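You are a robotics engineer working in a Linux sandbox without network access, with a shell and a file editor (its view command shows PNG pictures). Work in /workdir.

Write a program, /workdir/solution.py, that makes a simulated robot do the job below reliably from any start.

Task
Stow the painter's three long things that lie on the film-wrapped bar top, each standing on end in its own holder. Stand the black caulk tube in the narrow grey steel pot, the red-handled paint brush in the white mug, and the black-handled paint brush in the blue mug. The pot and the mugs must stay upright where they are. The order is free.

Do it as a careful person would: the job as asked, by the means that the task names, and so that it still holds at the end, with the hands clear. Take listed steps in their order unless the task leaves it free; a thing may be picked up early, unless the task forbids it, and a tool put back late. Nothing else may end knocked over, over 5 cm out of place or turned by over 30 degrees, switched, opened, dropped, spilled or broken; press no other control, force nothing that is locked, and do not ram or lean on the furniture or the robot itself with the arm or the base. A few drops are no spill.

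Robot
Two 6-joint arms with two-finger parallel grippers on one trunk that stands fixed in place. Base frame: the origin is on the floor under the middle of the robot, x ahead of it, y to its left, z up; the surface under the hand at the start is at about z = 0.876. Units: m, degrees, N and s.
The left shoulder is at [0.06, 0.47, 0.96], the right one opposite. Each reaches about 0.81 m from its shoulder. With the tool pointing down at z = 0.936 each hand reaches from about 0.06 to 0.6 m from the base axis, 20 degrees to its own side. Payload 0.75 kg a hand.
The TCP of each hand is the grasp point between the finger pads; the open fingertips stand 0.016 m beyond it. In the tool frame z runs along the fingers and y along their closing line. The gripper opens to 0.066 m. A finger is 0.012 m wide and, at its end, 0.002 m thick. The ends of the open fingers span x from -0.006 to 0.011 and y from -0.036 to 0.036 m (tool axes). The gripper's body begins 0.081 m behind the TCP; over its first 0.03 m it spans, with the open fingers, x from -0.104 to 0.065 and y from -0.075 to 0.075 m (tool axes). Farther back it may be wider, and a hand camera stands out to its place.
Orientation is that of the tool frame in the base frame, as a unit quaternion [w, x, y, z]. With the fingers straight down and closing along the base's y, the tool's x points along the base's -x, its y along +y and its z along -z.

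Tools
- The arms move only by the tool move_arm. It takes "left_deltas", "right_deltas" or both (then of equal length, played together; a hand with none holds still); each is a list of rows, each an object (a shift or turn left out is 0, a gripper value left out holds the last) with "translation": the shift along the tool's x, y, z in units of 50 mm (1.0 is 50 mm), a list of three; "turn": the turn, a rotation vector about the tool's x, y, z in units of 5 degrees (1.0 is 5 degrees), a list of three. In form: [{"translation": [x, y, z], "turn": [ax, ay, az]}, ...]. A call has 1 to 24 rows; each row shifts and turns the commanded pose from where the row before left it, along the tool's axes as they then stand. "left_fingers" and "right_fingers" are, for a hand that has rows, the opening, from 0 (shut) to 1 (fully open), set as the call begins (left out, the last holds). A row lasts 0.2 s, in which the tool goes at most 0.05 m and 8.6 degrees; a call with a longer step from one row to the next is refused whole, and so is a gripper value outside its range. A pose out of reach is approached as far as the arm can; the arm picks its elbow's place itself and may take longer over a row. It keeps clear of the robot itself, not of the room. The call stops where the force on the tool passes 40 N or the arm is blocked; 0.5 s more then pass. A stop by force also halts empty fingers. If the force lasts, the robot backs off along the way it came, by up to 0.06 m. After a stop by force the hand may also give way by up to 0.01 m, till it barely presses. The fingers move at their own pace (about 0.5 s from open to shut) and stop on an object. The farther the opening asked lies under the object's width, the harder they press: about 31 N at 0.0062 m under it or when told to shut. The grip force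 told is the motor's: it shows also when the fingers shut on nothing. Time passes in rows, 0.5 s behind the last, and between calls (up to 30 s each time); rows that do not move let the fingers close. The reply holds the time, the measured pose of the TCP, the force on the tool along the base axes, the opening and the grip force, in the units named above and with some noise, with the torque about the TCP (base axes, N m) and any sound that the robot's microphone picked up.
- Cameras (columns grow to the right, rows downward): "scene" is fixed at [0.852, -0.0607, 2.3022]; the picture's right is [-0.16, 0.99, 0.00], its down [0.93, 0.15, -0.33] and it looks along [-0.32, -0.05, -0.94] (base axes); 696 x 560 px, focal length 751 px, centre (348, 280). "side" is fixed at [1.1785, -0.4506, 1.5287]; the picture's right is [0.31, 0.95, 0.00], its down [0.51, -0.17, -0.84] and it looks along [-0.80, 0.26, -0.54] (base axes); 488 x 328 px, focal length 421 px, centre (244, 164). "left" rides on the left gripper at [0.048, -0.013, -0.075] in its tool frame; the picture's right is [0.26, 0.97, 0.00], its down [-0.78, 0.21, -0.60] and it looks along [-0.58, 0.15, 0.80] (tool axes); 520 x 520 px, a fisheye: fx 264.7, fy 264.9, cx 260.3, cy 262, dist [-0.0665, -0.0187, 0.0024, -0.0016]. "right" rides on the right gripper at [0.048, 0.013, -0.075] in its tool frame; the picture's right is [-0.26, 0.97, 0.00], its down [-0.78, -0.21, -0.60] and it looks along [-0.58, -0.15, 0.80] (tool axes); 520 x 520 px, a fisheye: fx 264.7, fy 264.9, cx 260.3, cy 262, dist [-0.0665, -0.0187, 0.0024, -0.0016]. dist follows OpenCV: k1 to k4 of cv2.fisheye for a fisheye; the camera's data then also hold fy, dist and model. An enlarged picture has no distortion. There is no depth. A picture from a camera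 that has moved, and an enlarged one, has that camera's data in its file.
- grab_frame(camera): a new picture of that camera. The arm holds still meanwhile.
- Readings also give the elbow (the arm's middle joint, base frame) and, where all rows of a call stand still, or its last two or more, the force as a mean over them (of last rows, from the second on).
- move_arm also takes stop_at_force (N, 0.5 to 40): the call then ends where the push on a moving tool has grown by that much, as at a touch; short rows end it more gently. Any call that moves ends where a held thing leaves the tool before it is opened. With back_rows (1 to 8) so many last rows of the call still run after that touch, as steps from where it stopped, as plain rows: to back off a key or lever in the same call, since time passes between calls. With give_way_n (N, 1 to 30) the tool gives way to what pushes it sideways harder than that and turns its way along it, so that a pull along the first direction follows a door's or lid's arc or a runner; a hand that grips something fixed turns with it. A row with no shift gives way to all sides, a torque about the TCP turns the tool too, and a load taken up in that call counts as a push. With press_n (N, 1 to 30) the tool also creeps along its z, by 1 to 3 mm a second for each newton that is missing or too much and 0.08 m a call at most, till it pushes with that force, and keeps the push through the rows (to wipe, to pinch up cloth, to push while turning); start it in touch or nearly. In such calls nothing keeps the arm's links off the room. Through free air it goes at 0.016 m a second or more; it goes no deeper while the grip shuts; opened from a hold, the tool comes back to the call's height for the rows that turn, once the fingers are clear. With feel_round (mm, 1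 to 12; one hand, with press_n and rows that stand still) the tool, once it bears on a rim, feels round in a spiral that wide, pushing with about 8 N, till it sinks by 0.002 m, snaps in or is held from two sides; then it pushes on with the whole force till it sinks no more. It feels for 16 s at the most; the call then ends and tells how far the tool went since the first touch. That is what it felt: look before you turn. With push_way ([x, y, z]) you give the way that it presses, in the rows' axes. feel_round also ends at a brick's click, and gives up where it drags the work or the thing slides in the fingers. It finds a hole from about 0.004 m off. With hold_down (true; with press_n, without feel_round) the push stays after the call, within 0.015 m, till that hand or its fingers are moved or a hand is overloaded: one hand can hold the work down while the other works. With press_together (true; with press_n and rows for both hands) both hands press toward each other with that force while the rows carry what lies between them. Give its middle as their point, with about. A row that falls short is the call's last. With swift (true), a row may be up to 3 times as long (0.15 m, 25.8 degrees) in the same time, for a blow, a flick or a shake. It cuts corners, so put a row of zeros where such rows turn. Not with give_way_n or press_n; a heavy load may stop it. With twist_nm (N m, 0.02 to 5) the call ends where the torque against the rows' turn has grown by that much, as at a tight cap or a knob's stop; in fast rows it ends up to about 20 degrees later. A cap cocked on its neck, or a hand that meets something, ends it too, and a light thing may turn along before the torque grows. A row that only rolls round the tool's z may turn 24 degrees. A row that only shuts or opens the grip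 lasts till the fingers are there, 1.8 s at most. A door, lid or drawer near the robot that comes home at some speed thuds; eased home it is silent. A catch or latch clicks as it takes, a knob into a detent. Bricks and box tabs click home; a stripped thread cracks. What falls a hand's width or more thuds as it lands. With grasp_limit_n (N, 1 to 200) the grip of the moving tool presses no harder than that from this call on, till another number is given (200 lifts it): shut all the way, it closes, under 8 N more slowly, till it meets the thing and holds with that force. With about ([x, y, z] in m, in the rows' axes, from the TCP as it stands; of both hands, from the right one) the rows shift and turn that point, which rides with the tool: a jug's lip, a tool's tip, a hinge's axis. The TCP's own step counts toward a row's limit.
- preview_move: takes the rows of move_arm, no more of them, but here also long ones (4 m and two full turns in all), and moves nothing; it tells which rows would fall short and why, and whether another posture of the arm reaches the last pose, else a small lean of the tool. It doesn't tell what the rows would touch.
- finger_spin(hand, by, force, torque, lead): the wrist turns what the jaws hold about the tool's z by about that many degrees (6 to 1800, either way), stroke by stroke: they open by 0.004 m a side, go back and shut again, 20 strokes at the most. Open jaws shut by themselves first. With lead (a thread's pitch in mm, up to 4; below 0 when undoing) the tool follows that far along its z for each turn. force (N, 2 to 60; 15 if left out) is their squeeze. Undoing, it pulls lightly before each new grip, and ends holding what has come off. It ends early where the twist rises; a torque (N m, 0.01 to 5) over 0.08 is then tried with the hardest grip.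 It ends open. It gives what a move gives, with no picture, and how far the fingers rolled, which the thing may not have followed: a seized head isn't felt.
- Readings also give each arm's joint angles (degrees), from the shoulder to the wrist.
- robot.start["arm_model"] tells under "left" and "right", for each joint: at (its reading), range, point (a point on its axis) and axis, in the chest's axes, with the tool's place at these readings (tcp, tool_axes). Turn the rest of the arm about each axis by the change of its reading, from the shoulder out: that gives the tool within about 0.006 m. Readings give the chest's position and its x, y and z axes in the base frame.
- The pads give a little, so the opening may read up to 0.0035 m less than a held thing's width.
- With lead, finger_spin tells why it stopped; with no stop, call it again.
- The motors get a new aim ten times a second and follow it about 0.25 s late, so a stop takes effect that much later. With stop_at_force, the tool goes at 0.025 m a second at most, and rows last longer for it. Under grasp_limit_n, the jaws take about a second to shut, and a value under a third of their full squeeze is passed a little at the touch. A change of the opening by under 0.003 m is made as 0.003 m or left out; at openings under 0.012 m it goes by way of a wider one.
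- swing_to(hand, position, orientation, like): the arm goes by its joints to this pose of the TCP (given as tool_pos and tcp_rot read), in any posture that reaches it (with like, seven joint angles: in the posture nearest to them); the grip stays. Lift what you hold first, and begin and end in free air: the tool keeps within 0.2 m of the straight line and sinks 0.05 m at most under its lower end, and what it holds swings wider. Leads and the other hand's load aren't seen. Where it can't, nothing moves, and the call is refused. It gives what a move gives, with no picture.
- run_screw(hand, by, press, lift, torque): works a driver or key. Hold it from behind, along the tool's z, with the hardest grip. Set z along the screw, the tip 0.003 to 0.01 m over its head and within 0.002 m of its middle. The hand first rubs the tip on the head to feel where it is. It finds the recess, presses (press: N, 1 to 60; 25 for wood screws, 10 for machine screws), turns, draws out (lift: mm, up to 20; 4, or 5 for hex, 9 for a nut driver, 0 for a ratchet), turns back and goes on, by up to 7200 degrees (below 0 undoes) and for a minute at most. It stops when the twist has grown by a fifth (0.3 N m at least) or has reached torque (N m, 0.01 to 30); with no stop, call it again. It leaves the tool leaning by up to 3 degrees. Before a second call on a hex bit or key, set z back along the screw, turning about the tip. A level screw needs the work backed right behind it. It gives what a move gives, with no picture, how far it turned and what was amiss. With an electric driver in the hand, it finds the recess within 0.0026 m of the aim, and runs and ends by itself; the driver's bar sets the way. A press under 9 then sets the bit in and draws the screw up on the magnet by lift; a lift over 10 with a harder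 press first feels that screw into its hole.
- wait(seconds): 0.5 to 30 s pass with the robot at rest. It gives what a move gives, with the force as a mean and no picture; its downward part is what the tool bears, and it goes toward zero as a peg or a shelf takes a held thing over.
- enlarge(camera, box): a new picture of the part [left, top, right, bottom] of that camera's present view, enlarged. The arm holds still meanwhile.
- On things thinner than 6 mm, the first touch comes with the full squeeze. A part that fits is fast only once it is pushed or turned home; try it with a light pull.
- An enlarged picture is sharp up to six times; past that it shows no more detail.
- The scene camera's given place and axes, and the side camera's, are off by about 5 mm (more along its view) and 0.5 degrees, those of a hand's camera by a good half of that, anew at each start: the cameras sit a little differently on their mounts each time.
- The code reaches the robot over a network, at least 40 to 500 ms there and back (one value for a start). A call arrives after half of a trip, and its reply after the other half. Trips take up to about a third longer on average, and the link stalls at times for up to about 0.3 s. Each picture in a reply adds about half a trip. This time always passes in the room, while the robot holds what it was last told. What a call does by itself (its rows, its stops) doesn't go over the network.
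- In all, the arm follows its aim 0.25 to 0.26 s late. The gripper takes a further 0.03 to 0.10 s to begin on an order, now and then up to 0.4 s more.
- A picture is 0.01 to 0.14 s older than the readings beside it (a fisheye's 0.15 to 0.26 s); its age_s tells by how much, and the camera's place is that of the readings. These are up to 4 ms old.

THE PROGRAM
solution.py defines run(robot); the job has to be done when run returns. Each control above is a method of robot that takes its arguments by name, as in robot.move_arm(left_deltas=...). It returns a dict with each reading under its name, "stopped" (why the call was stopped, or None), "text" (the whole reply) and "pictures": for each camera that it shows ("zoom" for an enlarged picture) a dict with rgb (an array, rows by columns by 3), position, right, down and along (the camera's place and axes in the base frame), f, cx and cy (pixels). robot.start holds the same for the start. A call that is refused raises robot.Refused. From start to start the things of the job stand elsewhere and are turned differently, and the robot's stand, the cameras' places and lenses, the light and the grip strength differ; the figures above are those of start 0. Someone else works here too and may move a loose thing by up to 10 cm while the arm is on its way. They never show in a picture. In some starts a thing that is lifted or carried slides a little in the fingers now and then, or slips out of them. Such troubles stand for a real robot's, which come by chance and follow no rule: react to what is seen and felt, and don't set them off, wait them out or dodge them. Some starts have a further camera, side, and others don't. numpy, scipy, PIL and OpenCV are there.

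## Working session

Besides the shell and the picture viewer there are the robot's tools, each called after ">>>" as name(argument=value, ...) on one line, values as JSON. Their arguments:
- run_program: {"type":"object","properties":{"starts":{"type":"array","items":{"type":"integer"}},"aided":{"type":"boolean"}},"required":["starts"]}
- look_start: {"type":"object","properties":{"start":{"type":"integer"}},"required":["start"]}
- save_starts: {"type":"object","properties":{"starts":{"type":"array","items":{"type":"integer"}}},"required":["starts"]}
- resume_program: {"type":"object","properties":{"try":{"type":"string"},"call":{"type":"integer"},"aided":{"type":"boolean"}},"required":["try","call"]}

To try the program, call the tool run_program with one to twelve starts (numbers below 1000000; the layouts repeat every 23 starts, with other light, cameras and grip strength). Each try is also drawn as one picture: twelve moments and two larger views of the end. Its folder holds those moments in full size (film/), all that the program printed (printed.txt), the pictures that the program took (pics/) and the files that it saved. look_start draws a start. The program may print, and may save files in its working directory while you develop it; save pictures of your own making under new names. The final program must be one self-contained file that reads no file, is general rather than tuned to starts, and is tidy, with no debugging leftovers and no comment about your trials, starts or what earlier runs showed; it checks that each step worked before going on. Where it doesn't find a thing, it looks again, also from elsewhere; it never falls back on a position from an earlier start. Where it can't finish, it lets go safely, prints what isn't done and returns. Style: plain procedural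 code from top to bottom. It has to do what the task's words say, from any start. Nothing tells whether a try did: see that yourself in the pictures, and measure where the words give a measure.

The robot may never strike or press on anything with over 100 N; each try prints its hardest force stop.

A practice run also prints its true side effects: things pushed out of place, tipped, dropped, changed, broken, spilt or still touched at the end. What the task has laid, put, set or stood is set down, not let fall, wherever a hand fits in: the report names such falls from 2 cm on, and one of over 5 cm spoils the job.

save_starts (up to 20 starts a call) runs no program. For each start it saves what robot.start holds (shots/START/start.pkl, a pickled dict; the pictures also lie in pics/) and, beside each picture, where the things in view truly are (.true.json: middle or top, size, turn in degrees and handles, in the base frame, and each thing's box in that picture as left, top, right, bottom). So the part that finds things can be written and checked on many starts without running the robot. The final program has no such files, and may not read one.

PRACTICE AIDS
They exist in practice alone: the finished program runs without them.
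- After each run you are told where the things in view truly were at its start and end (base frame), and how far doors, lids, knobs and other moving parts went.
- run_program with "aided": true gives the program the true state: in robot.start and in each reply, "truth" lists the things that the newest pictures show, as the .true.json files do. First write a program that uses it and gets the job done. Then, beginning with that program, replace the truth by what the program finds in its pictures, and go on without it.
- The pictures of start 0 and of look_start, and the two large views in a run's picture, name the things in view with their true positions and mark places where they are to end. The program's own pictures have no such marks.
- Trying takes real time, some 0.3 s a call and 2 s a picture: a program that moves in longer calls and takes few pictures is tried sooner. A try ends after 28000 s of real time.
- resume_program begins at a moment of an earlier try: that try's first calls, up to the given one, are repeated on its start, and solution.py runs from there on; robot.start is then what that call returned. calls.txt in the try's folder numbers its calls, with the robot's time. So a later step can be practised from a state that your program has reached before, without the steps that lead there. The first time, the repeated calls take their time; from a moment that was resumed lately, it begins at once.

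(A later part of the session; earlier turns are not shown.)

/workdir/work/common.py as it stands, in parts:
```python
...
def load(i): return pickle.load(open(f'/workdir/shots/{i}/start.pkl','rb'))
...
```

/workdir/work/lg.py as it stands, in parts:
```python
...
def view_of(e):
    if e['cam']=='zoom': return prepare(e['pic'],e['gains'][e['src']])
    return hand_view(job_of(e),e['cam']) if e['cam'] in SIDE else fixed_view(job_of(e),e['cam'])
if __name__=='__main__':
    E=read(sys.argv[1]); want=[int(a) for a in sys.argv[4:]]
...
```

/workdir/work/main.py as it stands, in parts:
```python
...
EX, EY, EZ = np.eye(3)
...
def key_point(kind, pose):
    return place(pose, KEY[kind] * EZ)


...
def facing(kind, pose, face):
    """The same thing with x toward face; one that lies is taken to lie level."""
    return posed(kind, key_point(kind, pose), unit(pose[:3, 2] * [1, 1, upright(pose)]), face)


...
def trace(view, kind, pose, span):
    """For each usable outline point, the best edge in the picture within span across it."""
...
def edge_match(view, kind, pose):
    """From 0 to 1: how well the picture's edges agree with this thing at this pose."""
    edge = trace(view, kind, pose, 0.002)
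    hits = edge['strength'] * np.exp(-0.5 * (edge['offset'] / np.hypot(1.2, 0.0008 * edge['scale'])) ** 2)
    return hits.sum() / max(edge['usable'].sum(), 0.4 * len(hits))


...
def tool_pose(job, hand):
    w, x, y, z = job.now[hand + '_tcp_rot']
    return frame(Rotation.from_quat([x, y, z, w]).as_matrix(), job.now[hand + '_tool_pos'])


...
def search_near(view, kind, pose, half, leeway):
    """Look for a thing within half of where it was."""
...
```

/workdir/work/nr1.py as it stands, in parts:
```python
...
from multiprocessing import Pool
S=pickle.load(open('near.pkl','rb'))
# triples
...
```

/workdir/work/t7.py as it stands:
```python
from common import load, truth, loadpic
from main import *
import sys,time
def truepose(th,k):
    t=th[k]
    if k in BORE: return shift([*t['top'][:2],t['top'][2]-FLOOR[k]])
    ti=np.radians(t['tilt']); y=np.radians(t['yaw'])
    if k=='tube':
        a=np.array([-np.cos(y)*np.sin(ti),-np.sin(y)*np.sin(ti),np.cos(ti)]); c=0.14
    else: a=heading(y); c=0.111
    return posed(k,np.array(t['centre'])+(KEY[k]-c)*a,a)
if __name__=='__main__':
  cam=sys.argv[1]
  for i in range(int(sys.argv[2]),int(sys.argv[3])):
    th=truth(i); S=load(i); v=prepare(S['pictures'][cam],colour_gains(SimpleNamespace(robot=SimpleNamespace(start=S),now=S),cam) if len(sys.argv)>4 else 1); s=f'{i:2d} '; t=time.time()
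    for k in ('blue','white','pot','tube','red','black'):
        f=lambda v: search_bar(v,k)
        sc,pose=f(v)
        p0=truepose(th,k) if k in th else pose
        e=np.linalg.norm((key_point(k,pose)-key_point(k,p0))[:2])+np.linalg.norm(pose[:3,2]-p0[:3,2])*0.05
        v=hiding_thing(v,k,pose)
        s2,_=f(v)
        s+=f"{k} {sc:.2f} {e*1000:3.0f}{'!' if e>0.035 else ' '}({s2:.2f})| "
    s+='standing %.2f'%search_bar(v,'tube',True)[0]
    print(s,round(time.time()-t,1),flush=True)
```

View /workdir/work/a.png

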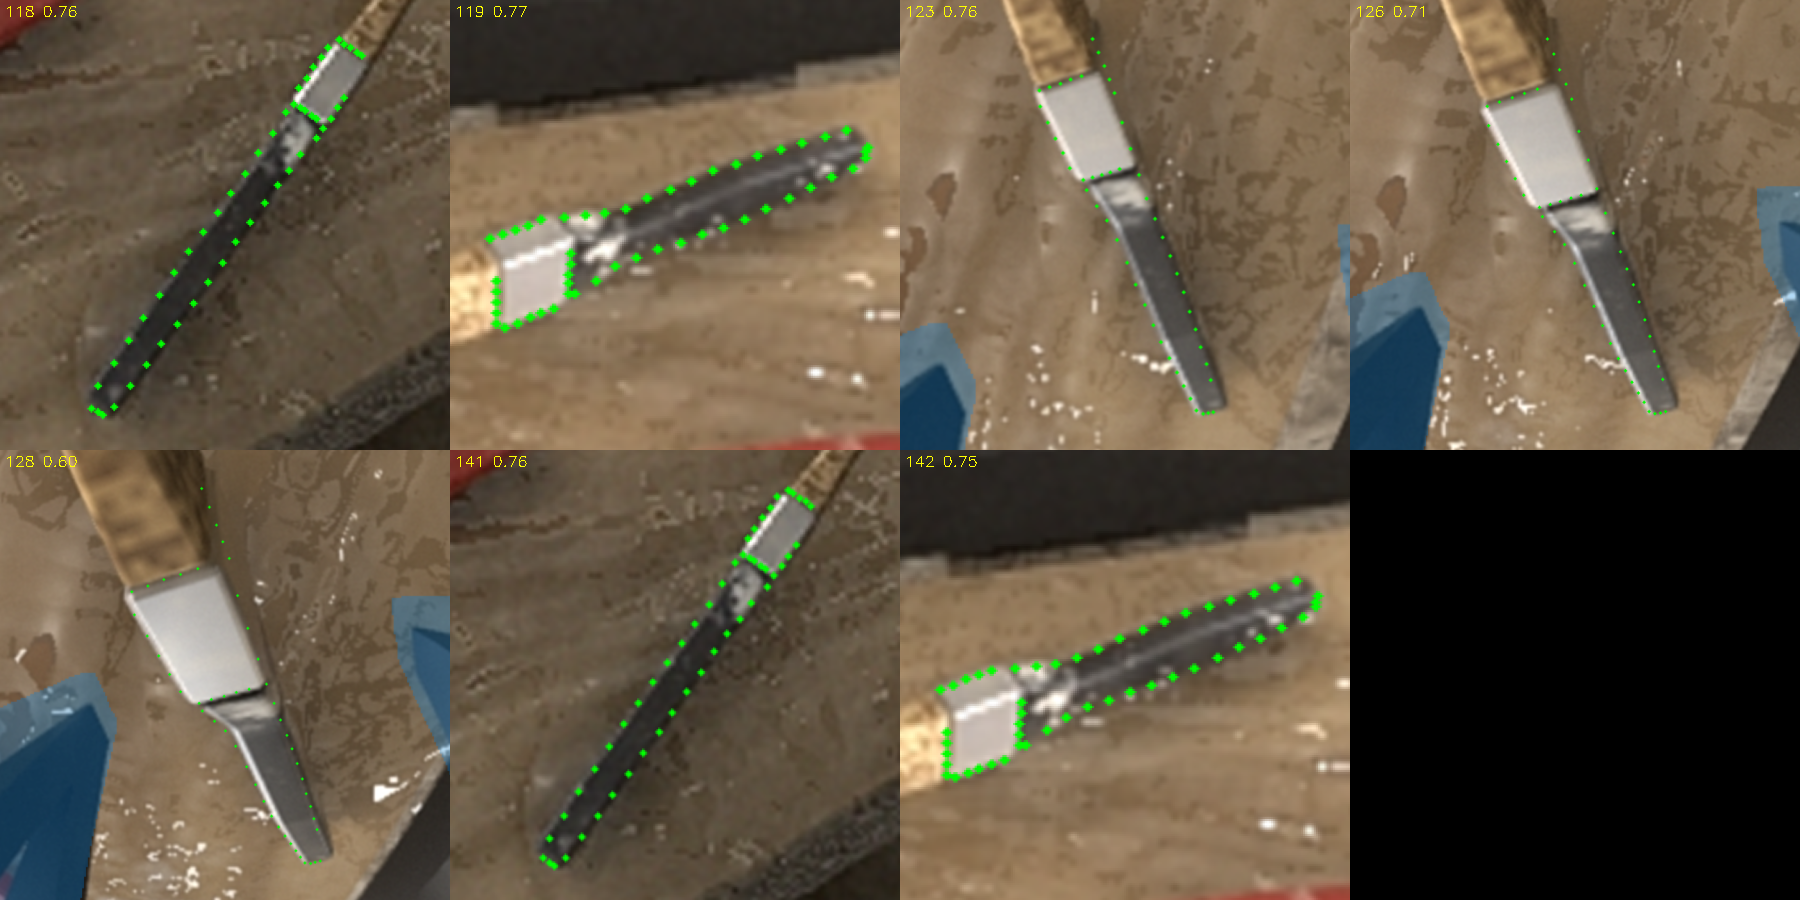

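```bash
cd /workdir/work; export OMP_NUM_THREADS=1; (python3 t7.py scene 0 20 wb > t7a.txt & python3 t7.py scene 20 40 wb > t7b.txt; wait); cat t7a.txt t7b.txt | cut -c50-200; python3 nr1.py 0.4
```

```text
ot 0.84   5 (0.39)| tube 0.79   6 (0.29)| red 0.92   5 (0.19)| black 0.70   4 (0.26)| standing 0.25 14.7
ot 0.72  10 (0.44)| tube 0.61  13 (0.23)| red 0.86   9 (0.16)| black 0.63  10 (0.37)| standing 0.18 14.8
ot 0.81   6 (0.43)| tube 0.71   8 (0.30)| red 0.92   6 (0.17)| black 0.69   6 (0.44)| standing 0.16 14.6
ot 0.85  16 (0.32)| tube 0.74  17 (0.26)| red 0.90  22 (0.23)| black 0.71  19 (0.42)| standing 0.15 14.6
ot 0.68   5 (0.45)| tube 0.64   8 (0.27)| red 0.87  11 (0.15)| black 0.65  12 (0.41)| standing 0.18 14.9
ot 0.81   7 (0.42)| tube 0.70   6 (0.28)| red 0.91   6 (0.15)| black 0.69   5 (0.38)| standing 0.10 14.3
ot 0.73  15 (0.39)| tube 0.69  24 (0.30)| red 0.88  23 (0.34)| black 0.67  22 (0.47)| standing 0.15 13.8
ot 0.77   6 (0.39)| tube 0.73  11 (0.18)| red 0.90  11 (0.32)| black 0.70  10 (0.48)| standing 0.07 15.7
ot 0.76   7 (0.33)| tube 0.76   8 (0.25)| red 0.89   6 (0.24)| black 0.71   5 (0.43)| standing 0.13 13.9
ot 0.84  13 (0.38)| tube 0.71  13 (0.14)| red 0.89  15 (0.31)| black 0.72  10 (0.32)| standing 0.19 11.4
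ot 0.78  10 (0.35)| tube 0.78   9 (0.42)| red 0.90  12 (0.19)| black 0.74  10 (0.45)| standing 0.12 14.1
ot 0.78  11 (0.36)| tube 0.72  10 (0.27)| red 0.59  23 (0.19)| black 0.69   9 (0.35)| standing 0.11 13.8
ot 0.76  12 (0.39)| tube 0.72  14 (0.27)| red 0.91  16 (0.15)| black 0.67  15 (0.40)| standing 0.22 14.2
ot 0.81   0 (0.33)| tube 0.74   3 (0.41)| red 0.91  11 (0.17)| black 0.71   2 (0.34)| standing 0.12 13.1
ot 0.75  10 (0.41)| tube 0.66  13 (0.27)| red 0.87  11 (0.15)| black 0.65  12 (0.41)| standing 0.03 13.3
ot 0.82   5 (0.39)| tube 0.78   3 (0.32)| red 0.91   9 (0.39)| black 0.69   6 (0.35)| standing 0.09 13.0
ot 0.74   5 (0.34)| tube 0.74   9 (0.28)| red 0.86  16 (0.21)| black 0.73  10 (0.47)| standing 0.21 13.9
ot 0.80  17 (0.40)| tube 0.70  18 (0.26)| red 0.90  22 (0.18)| black 0.69  16 (0.36)| standing 0.22 14.4
ot 0.79  24 (0.39)| tube 0.77  24 (0.46)| red 0.91  26 (0.18)| black 0.74  21 (0.48)| standing 0.16 14.6
ot 0.62   9 (0.32)| tube 0.67  12 (0.27)| red 0.88  12 (0.17)| black 0.65  12 (0.36)| standing 0.05 15.0
ot 0.71  16 (0.33)| tube 0.63  18 (0.46)| red 0.68  19 (0.26)| black 0.41 363!(0.37)| standing 0.31 15.4
ot 0.79  18 (0.44)| tube 0.72  23 (0.29)| red 0.90  27 (0.32)| black 0.71  26 (0.46)| standing 0.13 15.3
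ot 0.90   0 (0.41)| tube 0.78  10 (0.27)| red 0.91  16 (0.19)| black 0.72  14 (0.44)| standing 0.17 15.0
ot 0.78   0 (0.37)| tube 0.62  14 (0.27)| red 0.88  13 (0.20)| black 0.68  12 (0.41)| standing 0.15 16.4
ot 0.72   6 (0.42)| tube 0.72   8 (0.33)| red 0.90   5 (0.33)| black 0.71   5 (0.46)| standing 0.17 14.6
ot 0.74  13 (0.39)| tube 0.70  16 (0.30)| red 0.90  18 (0.36)| black 0.68  17 (0.39)| standing 0.18 14.3
ot 0.83  11 (0.38)| tube 0.78  10 (0.30)| red 0.93  12 (0.19)| black 0.70  10 (0.35)| standing 0.13 14.2
ot 0.84   6 (0.33)| tube 0.77   6 (0.21)| red 0.92   8 (0.18)| black 0.72   4 (0.47)| standing 0.16 15.1
ot 0.79  12 (0.39)| tube 0.68  13 (0.26)| red 0.89  15 (0.15)| black 0.66  14 (0.32)| standing 0.19 12.4
ot 0.87   9 (0.35)| tube 0.78  10 (0.25)| red 0.90  13 (0.17)| black 0.69   9 (0.40)| standing 0.11 10.6
ot 0.75  10 (0.40)| tube 0.67   7 (0.27)| red 0.56   5 (0.14)| black 0.52   9 (0.40)| standing 0.21 13.9
ot 0.83   1 (0.34)| tube 0.70   4 (0.27)| red 0.88   6 (0.16)| black 0.61   6 (0.37)| standing 0.13 14.6
ot 0.84  17 (0.38)| tube 0.72  23 (0.26)| red 0.89  26 (0.26)| black 0.73  24 (0.27)| standing 0.13 14.1
ot 0.72   5 (0.37)| tube 0.68   5 (0.26)| red 0.90   6 (0.14)| black 0.71   5 (0.46)| standing 0.16 13.8
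ot 0.72  15 (0.32)| tube 0.63  13 (0.28)| red 0.38 255!(0.14)| black 0.65  11 (0.30)| standing 0.21 15.0
ot 0.86  11 (0.35)| tube 0.72  10 (0.24)| red 0.89   8 (0.23)| black 0.68   7 (0.19)| standing 0.24 14.3
ot 0.86  12 (0.35)| tube 0.73  12 (0.24)| red 0.89   9 (0.18)| black 0.70   8 (0.48)| standing 0.12 14.4
ot 0.81  12 (0.44)| tube 0.66  12 (0.29)| red 0.92   8 (0.29)| black 0.69   9 (0.37)| standing 0.13 13.6
ot 0.69  10 (0.46)| tube 0.73  10 (0.31)| red 0.91  14 (0.24)| black 0.71  10 (0.45)| standing 0.20 13.5
ot 0.82   9 (0.34)| tube 0.74  10 (0.33)| red 0.66  16 (0.28)| black 0.70   9 (0.45)| standing 0.27 14.4
   edge [0.68 0.64 0.62] [0.62 0.56 0.49] [0.59 0.54 0.46]
black 44 mean [0.69 0.63 0.58] p10 [0.62 0.56 0.31] min [0.59 0.36 0.23]
   edge [0.77 0.69 0.63] [0.71 0.6  0.52] [0.57 0.57 0.51]
red 31 mean [0.78 0.67 0.54] p10 [0.72 0.51 0.33] min [0.57 0.47 0.07]
018_start103 [213, 216, 218] red ['0.79/0.79', '0.47/0.61', '0.31/0.51'] dyaw 0.9 [3.5 0.8 4.1]
019_start1 [176, 179, 181] red ['0.77/0.77', '0.47/0.59', '0.37/0.56'] dyaw 0.7 [1.7 3.  0.6]
020_start107 [141, 144, 147] red ['0.78/0.78', '0.51/0.62', '0.33/0.51'] dyaw -0.0 [0.3 1.3 0.6]
020_start110 [125, 128, 130] black ['0.66/0.66', '0.58/0.58', '0.35/0.55'] dyaw 0.9 [0.7 1.  2. ]
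020_start110 [180, 183, 186] red ['0.78/0.78', '0.49/0.62', '0.35/0.56'] dyaw 0.6 [1.4 1.8 2.6]
021_start21 [91, 94, 96] black ['0.61/0.61', '0.56/0.56', '0.29/0.50'] dyaw 0.5 [1.4 3.8 1.7]
021_start21 [113, 116, 119] black ['0.67/0.67', '0.36/0.54', '0.23/0.46'] dyaw 0.7 [0.7 3.1 2.6]
021_start21 [128, 131, 133] red ['0.78/0.78', '0.54/0.61', '0.32/0.51'] dyaw 0.5 [0.8 4.3 1.9]
021_start21 [210, 213, 216] black ['0.68/0.68', '0.40/0.54', '0.23/0.47'] dyaw 0.6 [0.8 3.1 3.5]
021_start21 [225, 228, 231] black ['0.69/0.69', '0.37/0.54', '0.24/0.47'] dyaw 0.5 [0.4 1.8 4.3]
021_start21 [240, 243, 245] black ['0.68/0.68', '0.42/0.55', '0.24/0.47'] dyaw 0.1 [1.3 3.  1.4]
021_start6 [141, 144, 146] red ['0.79/0.79', '0.59/0.65', '0.07/0.19'] dyaw -2.4 [ 16.2 -18.    0.2]
021_start9 [99, 102, 104] red ['0.76/0.76', '0.53/0.57', '0.40/0.52'] dyaw -0.2 [-1.4  1.4  0.9]
```

```bash
cd /workdir/work; export OMP_NUM_THREADS=1; cat > nr2.py <<'E'
from lg import *
from multiprocessing import Pool
S=[s for s in pickle.load(open('near.pkl','rb')) if s['kind']=='tube']
def work(s):
    v=view_of(s); sc,p=search_near(v,'tube',facing('tube',s['pose'],EZ),0.015,0.012)
    return sc,edge_match(v,'tube',p),s['now'][s['cam']+'_tool_pos'][2],key_point('tube',p),trace(v,'tube',p,0.002)['usable'].mean()
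if __name__=='__main__':
    with Pool(2) as P: R=P.map(work,S)
    last=None
    for s,r in zip(S,R):
        if s['run']!=last: print(); print(s['run'],end=' '); last=s['run']; k0=r[3]
        print('| z%.3f %.2f/%.2f u%.2f d%.0f'%(r[2],r[0],r[1],r[4],1000*np.linalg.norm(r[3]-k0)),end=' '); k0=r[3]
E
python3 nr2.py
```

```text
018_start101 | z1.018 0.46/0.54 u0.77 d0 | z0.954 0.51/0.60 u0.77 d5 | z0.928 0.32/0.38 u0.82 d13 
018_start102 | z1.011 0.58/0.68 u0.85 d0 | z0.949 0.59/0.69 u0.87 d4 | z0.929 0.53/0.64 u0.82 d2 
018_start103 | z1.014 0.65/0.65 u0.92 d0 | z0.964 0.54/0.64 u0.85 d3 | z0.932 0.55/0.65 u0.82 d1 
018_start104 | z1.016 0.48/0.57 u0.85 d0 | z0.964 0.43/0.50 u0.82 d9 | z0.934 0.45/0.54 u0.82 d7 
019_start1 | z1.015 0.58/0.68 u0.83 d0 | z0.960 0.05/0.16 u0.69 d39 | z1.014 0.68/0.68 u0.92 d91 | z0.960 0.63/0.63 u0.92 d1 | z0.929 0.53/0.63 u0.86 d2 
019_start10 | z1.013 0.61/0.61 u0.90 d0 | z0.955 0.54/0.64 u0.87 d4 | z0.926 0.43/0.57 u0.82 d2 
019_start101 | z1.005 0.48/0.56 u0.82 d0 | z0.953 0.51/0.60 u0.77 d9 | z0.931 0.37/0.48 u0.82 d9 
019_start7 | z1.014 0.53/0.62 u0.77 d0 | z0.965 0.51/0.60 u0.83 d8 | z0.934 0.51/0.60 u0.82 d6 
020_start105 | z1.013 0.67/0.67 u0.92 d0 | z0.957 0.59/0.69 u0.87 d5 | z0.928 0.52/0.64 u0.82 d3 
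020_start106 | z1.018 0.62/0.62 u0.92 d0 | z0.956 0.56/0.66 u0.87 d3 | z0.928 0.47/0.60 u0.82 d3 
020_start107 | z1.012 0.62/0.62 u0.92 d0 | z0.968 0.58/0.68 u0.85 d5 | z0.933 0.52/0.62 u0.82 d3 
020_start108 | z1.015 0.48/0.56 u0.82 d0 | z0.958 0.52/0.61 u0.85 d3 | z0.932 0.45/0.58 u0.82 d1 | z1.008 0.41/0.48 u0.86 d64 | z0.935 0.41/0.48 u0.83 d21 | z1.010 0.48/0.56 u0.82 d15 | z0.968 0.46/0.55 u0.86 d4 | z0.940 0.29/0.34 u0.82 d3 
020_start109 | z1.016 0.50/0.59 u0.86 d0 | z0.955 0.53/0.62 u0.85 d4 | z0.932 0.47/0.59 u0.82 d1 
020_start110 | z1.014 0.65/0.65 u0.92 d0 | z0.963 0.53/0.62 u0.83 d4 | z0.932 0.53/0.63 u0.82 d2 
020_start111 | z1.013 0.54/0.63 u0.82 d0 | z0.968 0.47/0.55 u0.82 d8 | z0.936 0.46/0.54 u0.82 d3 
020_start112 | z1.016 0.54/0.63 u0.85 d0 | z0.966 0.49/0.57 u0.82 d5 | z0.936 0.49/0.57 u0.82 d5 
021_start112 | z1.016 0.53/0.63 u0.85 d0 | z0.968 0.54/0.63 u0.82 d1 | z0.939 0.50/0.59 u0.82 d2 | z1.014 0.52/0.52 u0.92 d21 | z0.961 0.48/0.57 u0.82 d21 | z0.943 0.43/0.51 u0.82 d15 
021_start21 | z1.019 0.53/0.63 u0.73 d0 | z0.963 0.46/0.54 u0.82 d8 | z0.933 0.46/0.54 u0.82 d7 
021_start22 | z1.014 0.66/0.66 u0.92 d0 | z0.967 0.53/0.62 u0.83 d2 | z0.940 0.55/0.65 u0.82 d1 
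021_start3 | z1.018 0.53/0.63 u0.82 d0 | z0.954 0.57/0.67 u0.83 d3 | z0.931 0.50/0.64 u0.82 d1 | z1.014 0.59/0.69 u0.83 d10 | z0.959 0.56/0.70 u0.85 d2 | z0.936 0.56/0.68 u0.82 d1 
021_start5 | z1.016 0.61/0.61 u0.92 d0 | z0.967 0.46/0.55 u0.82 d10 | z0.931 0.49/0.58 u0.82 d5 
021_start6 | z1.013 0.54/0.64 u0.83 d0 | z0.965 0.53/0.62 u0.83 d1 | z0.940 0.54/0.63 u0.82 d1 
021_start8 | z1.015 0.57/0.67 u0.85 d0 | z0.961 0.53/0.62 u0.86 d2 | z0.934 0.49/0.61 u0.82 d1 
021_start9 | z1.015 0.35/0.49 u0.55 d0 | z0.946 0.32/0.45 u0.61 d24 | z1.016 0.35/0.49 u0.58 d35 | z0.958 0.30/0.41 u0.55 d59 | z0.924 0.36/0.53 u0.94 d71 | z1.008 0.48/0.57 u0.69 d9 | z0.953 0.45/0.58 u0.76 d4 | z0.928 0.39/0.57 u0.80 d3 
```

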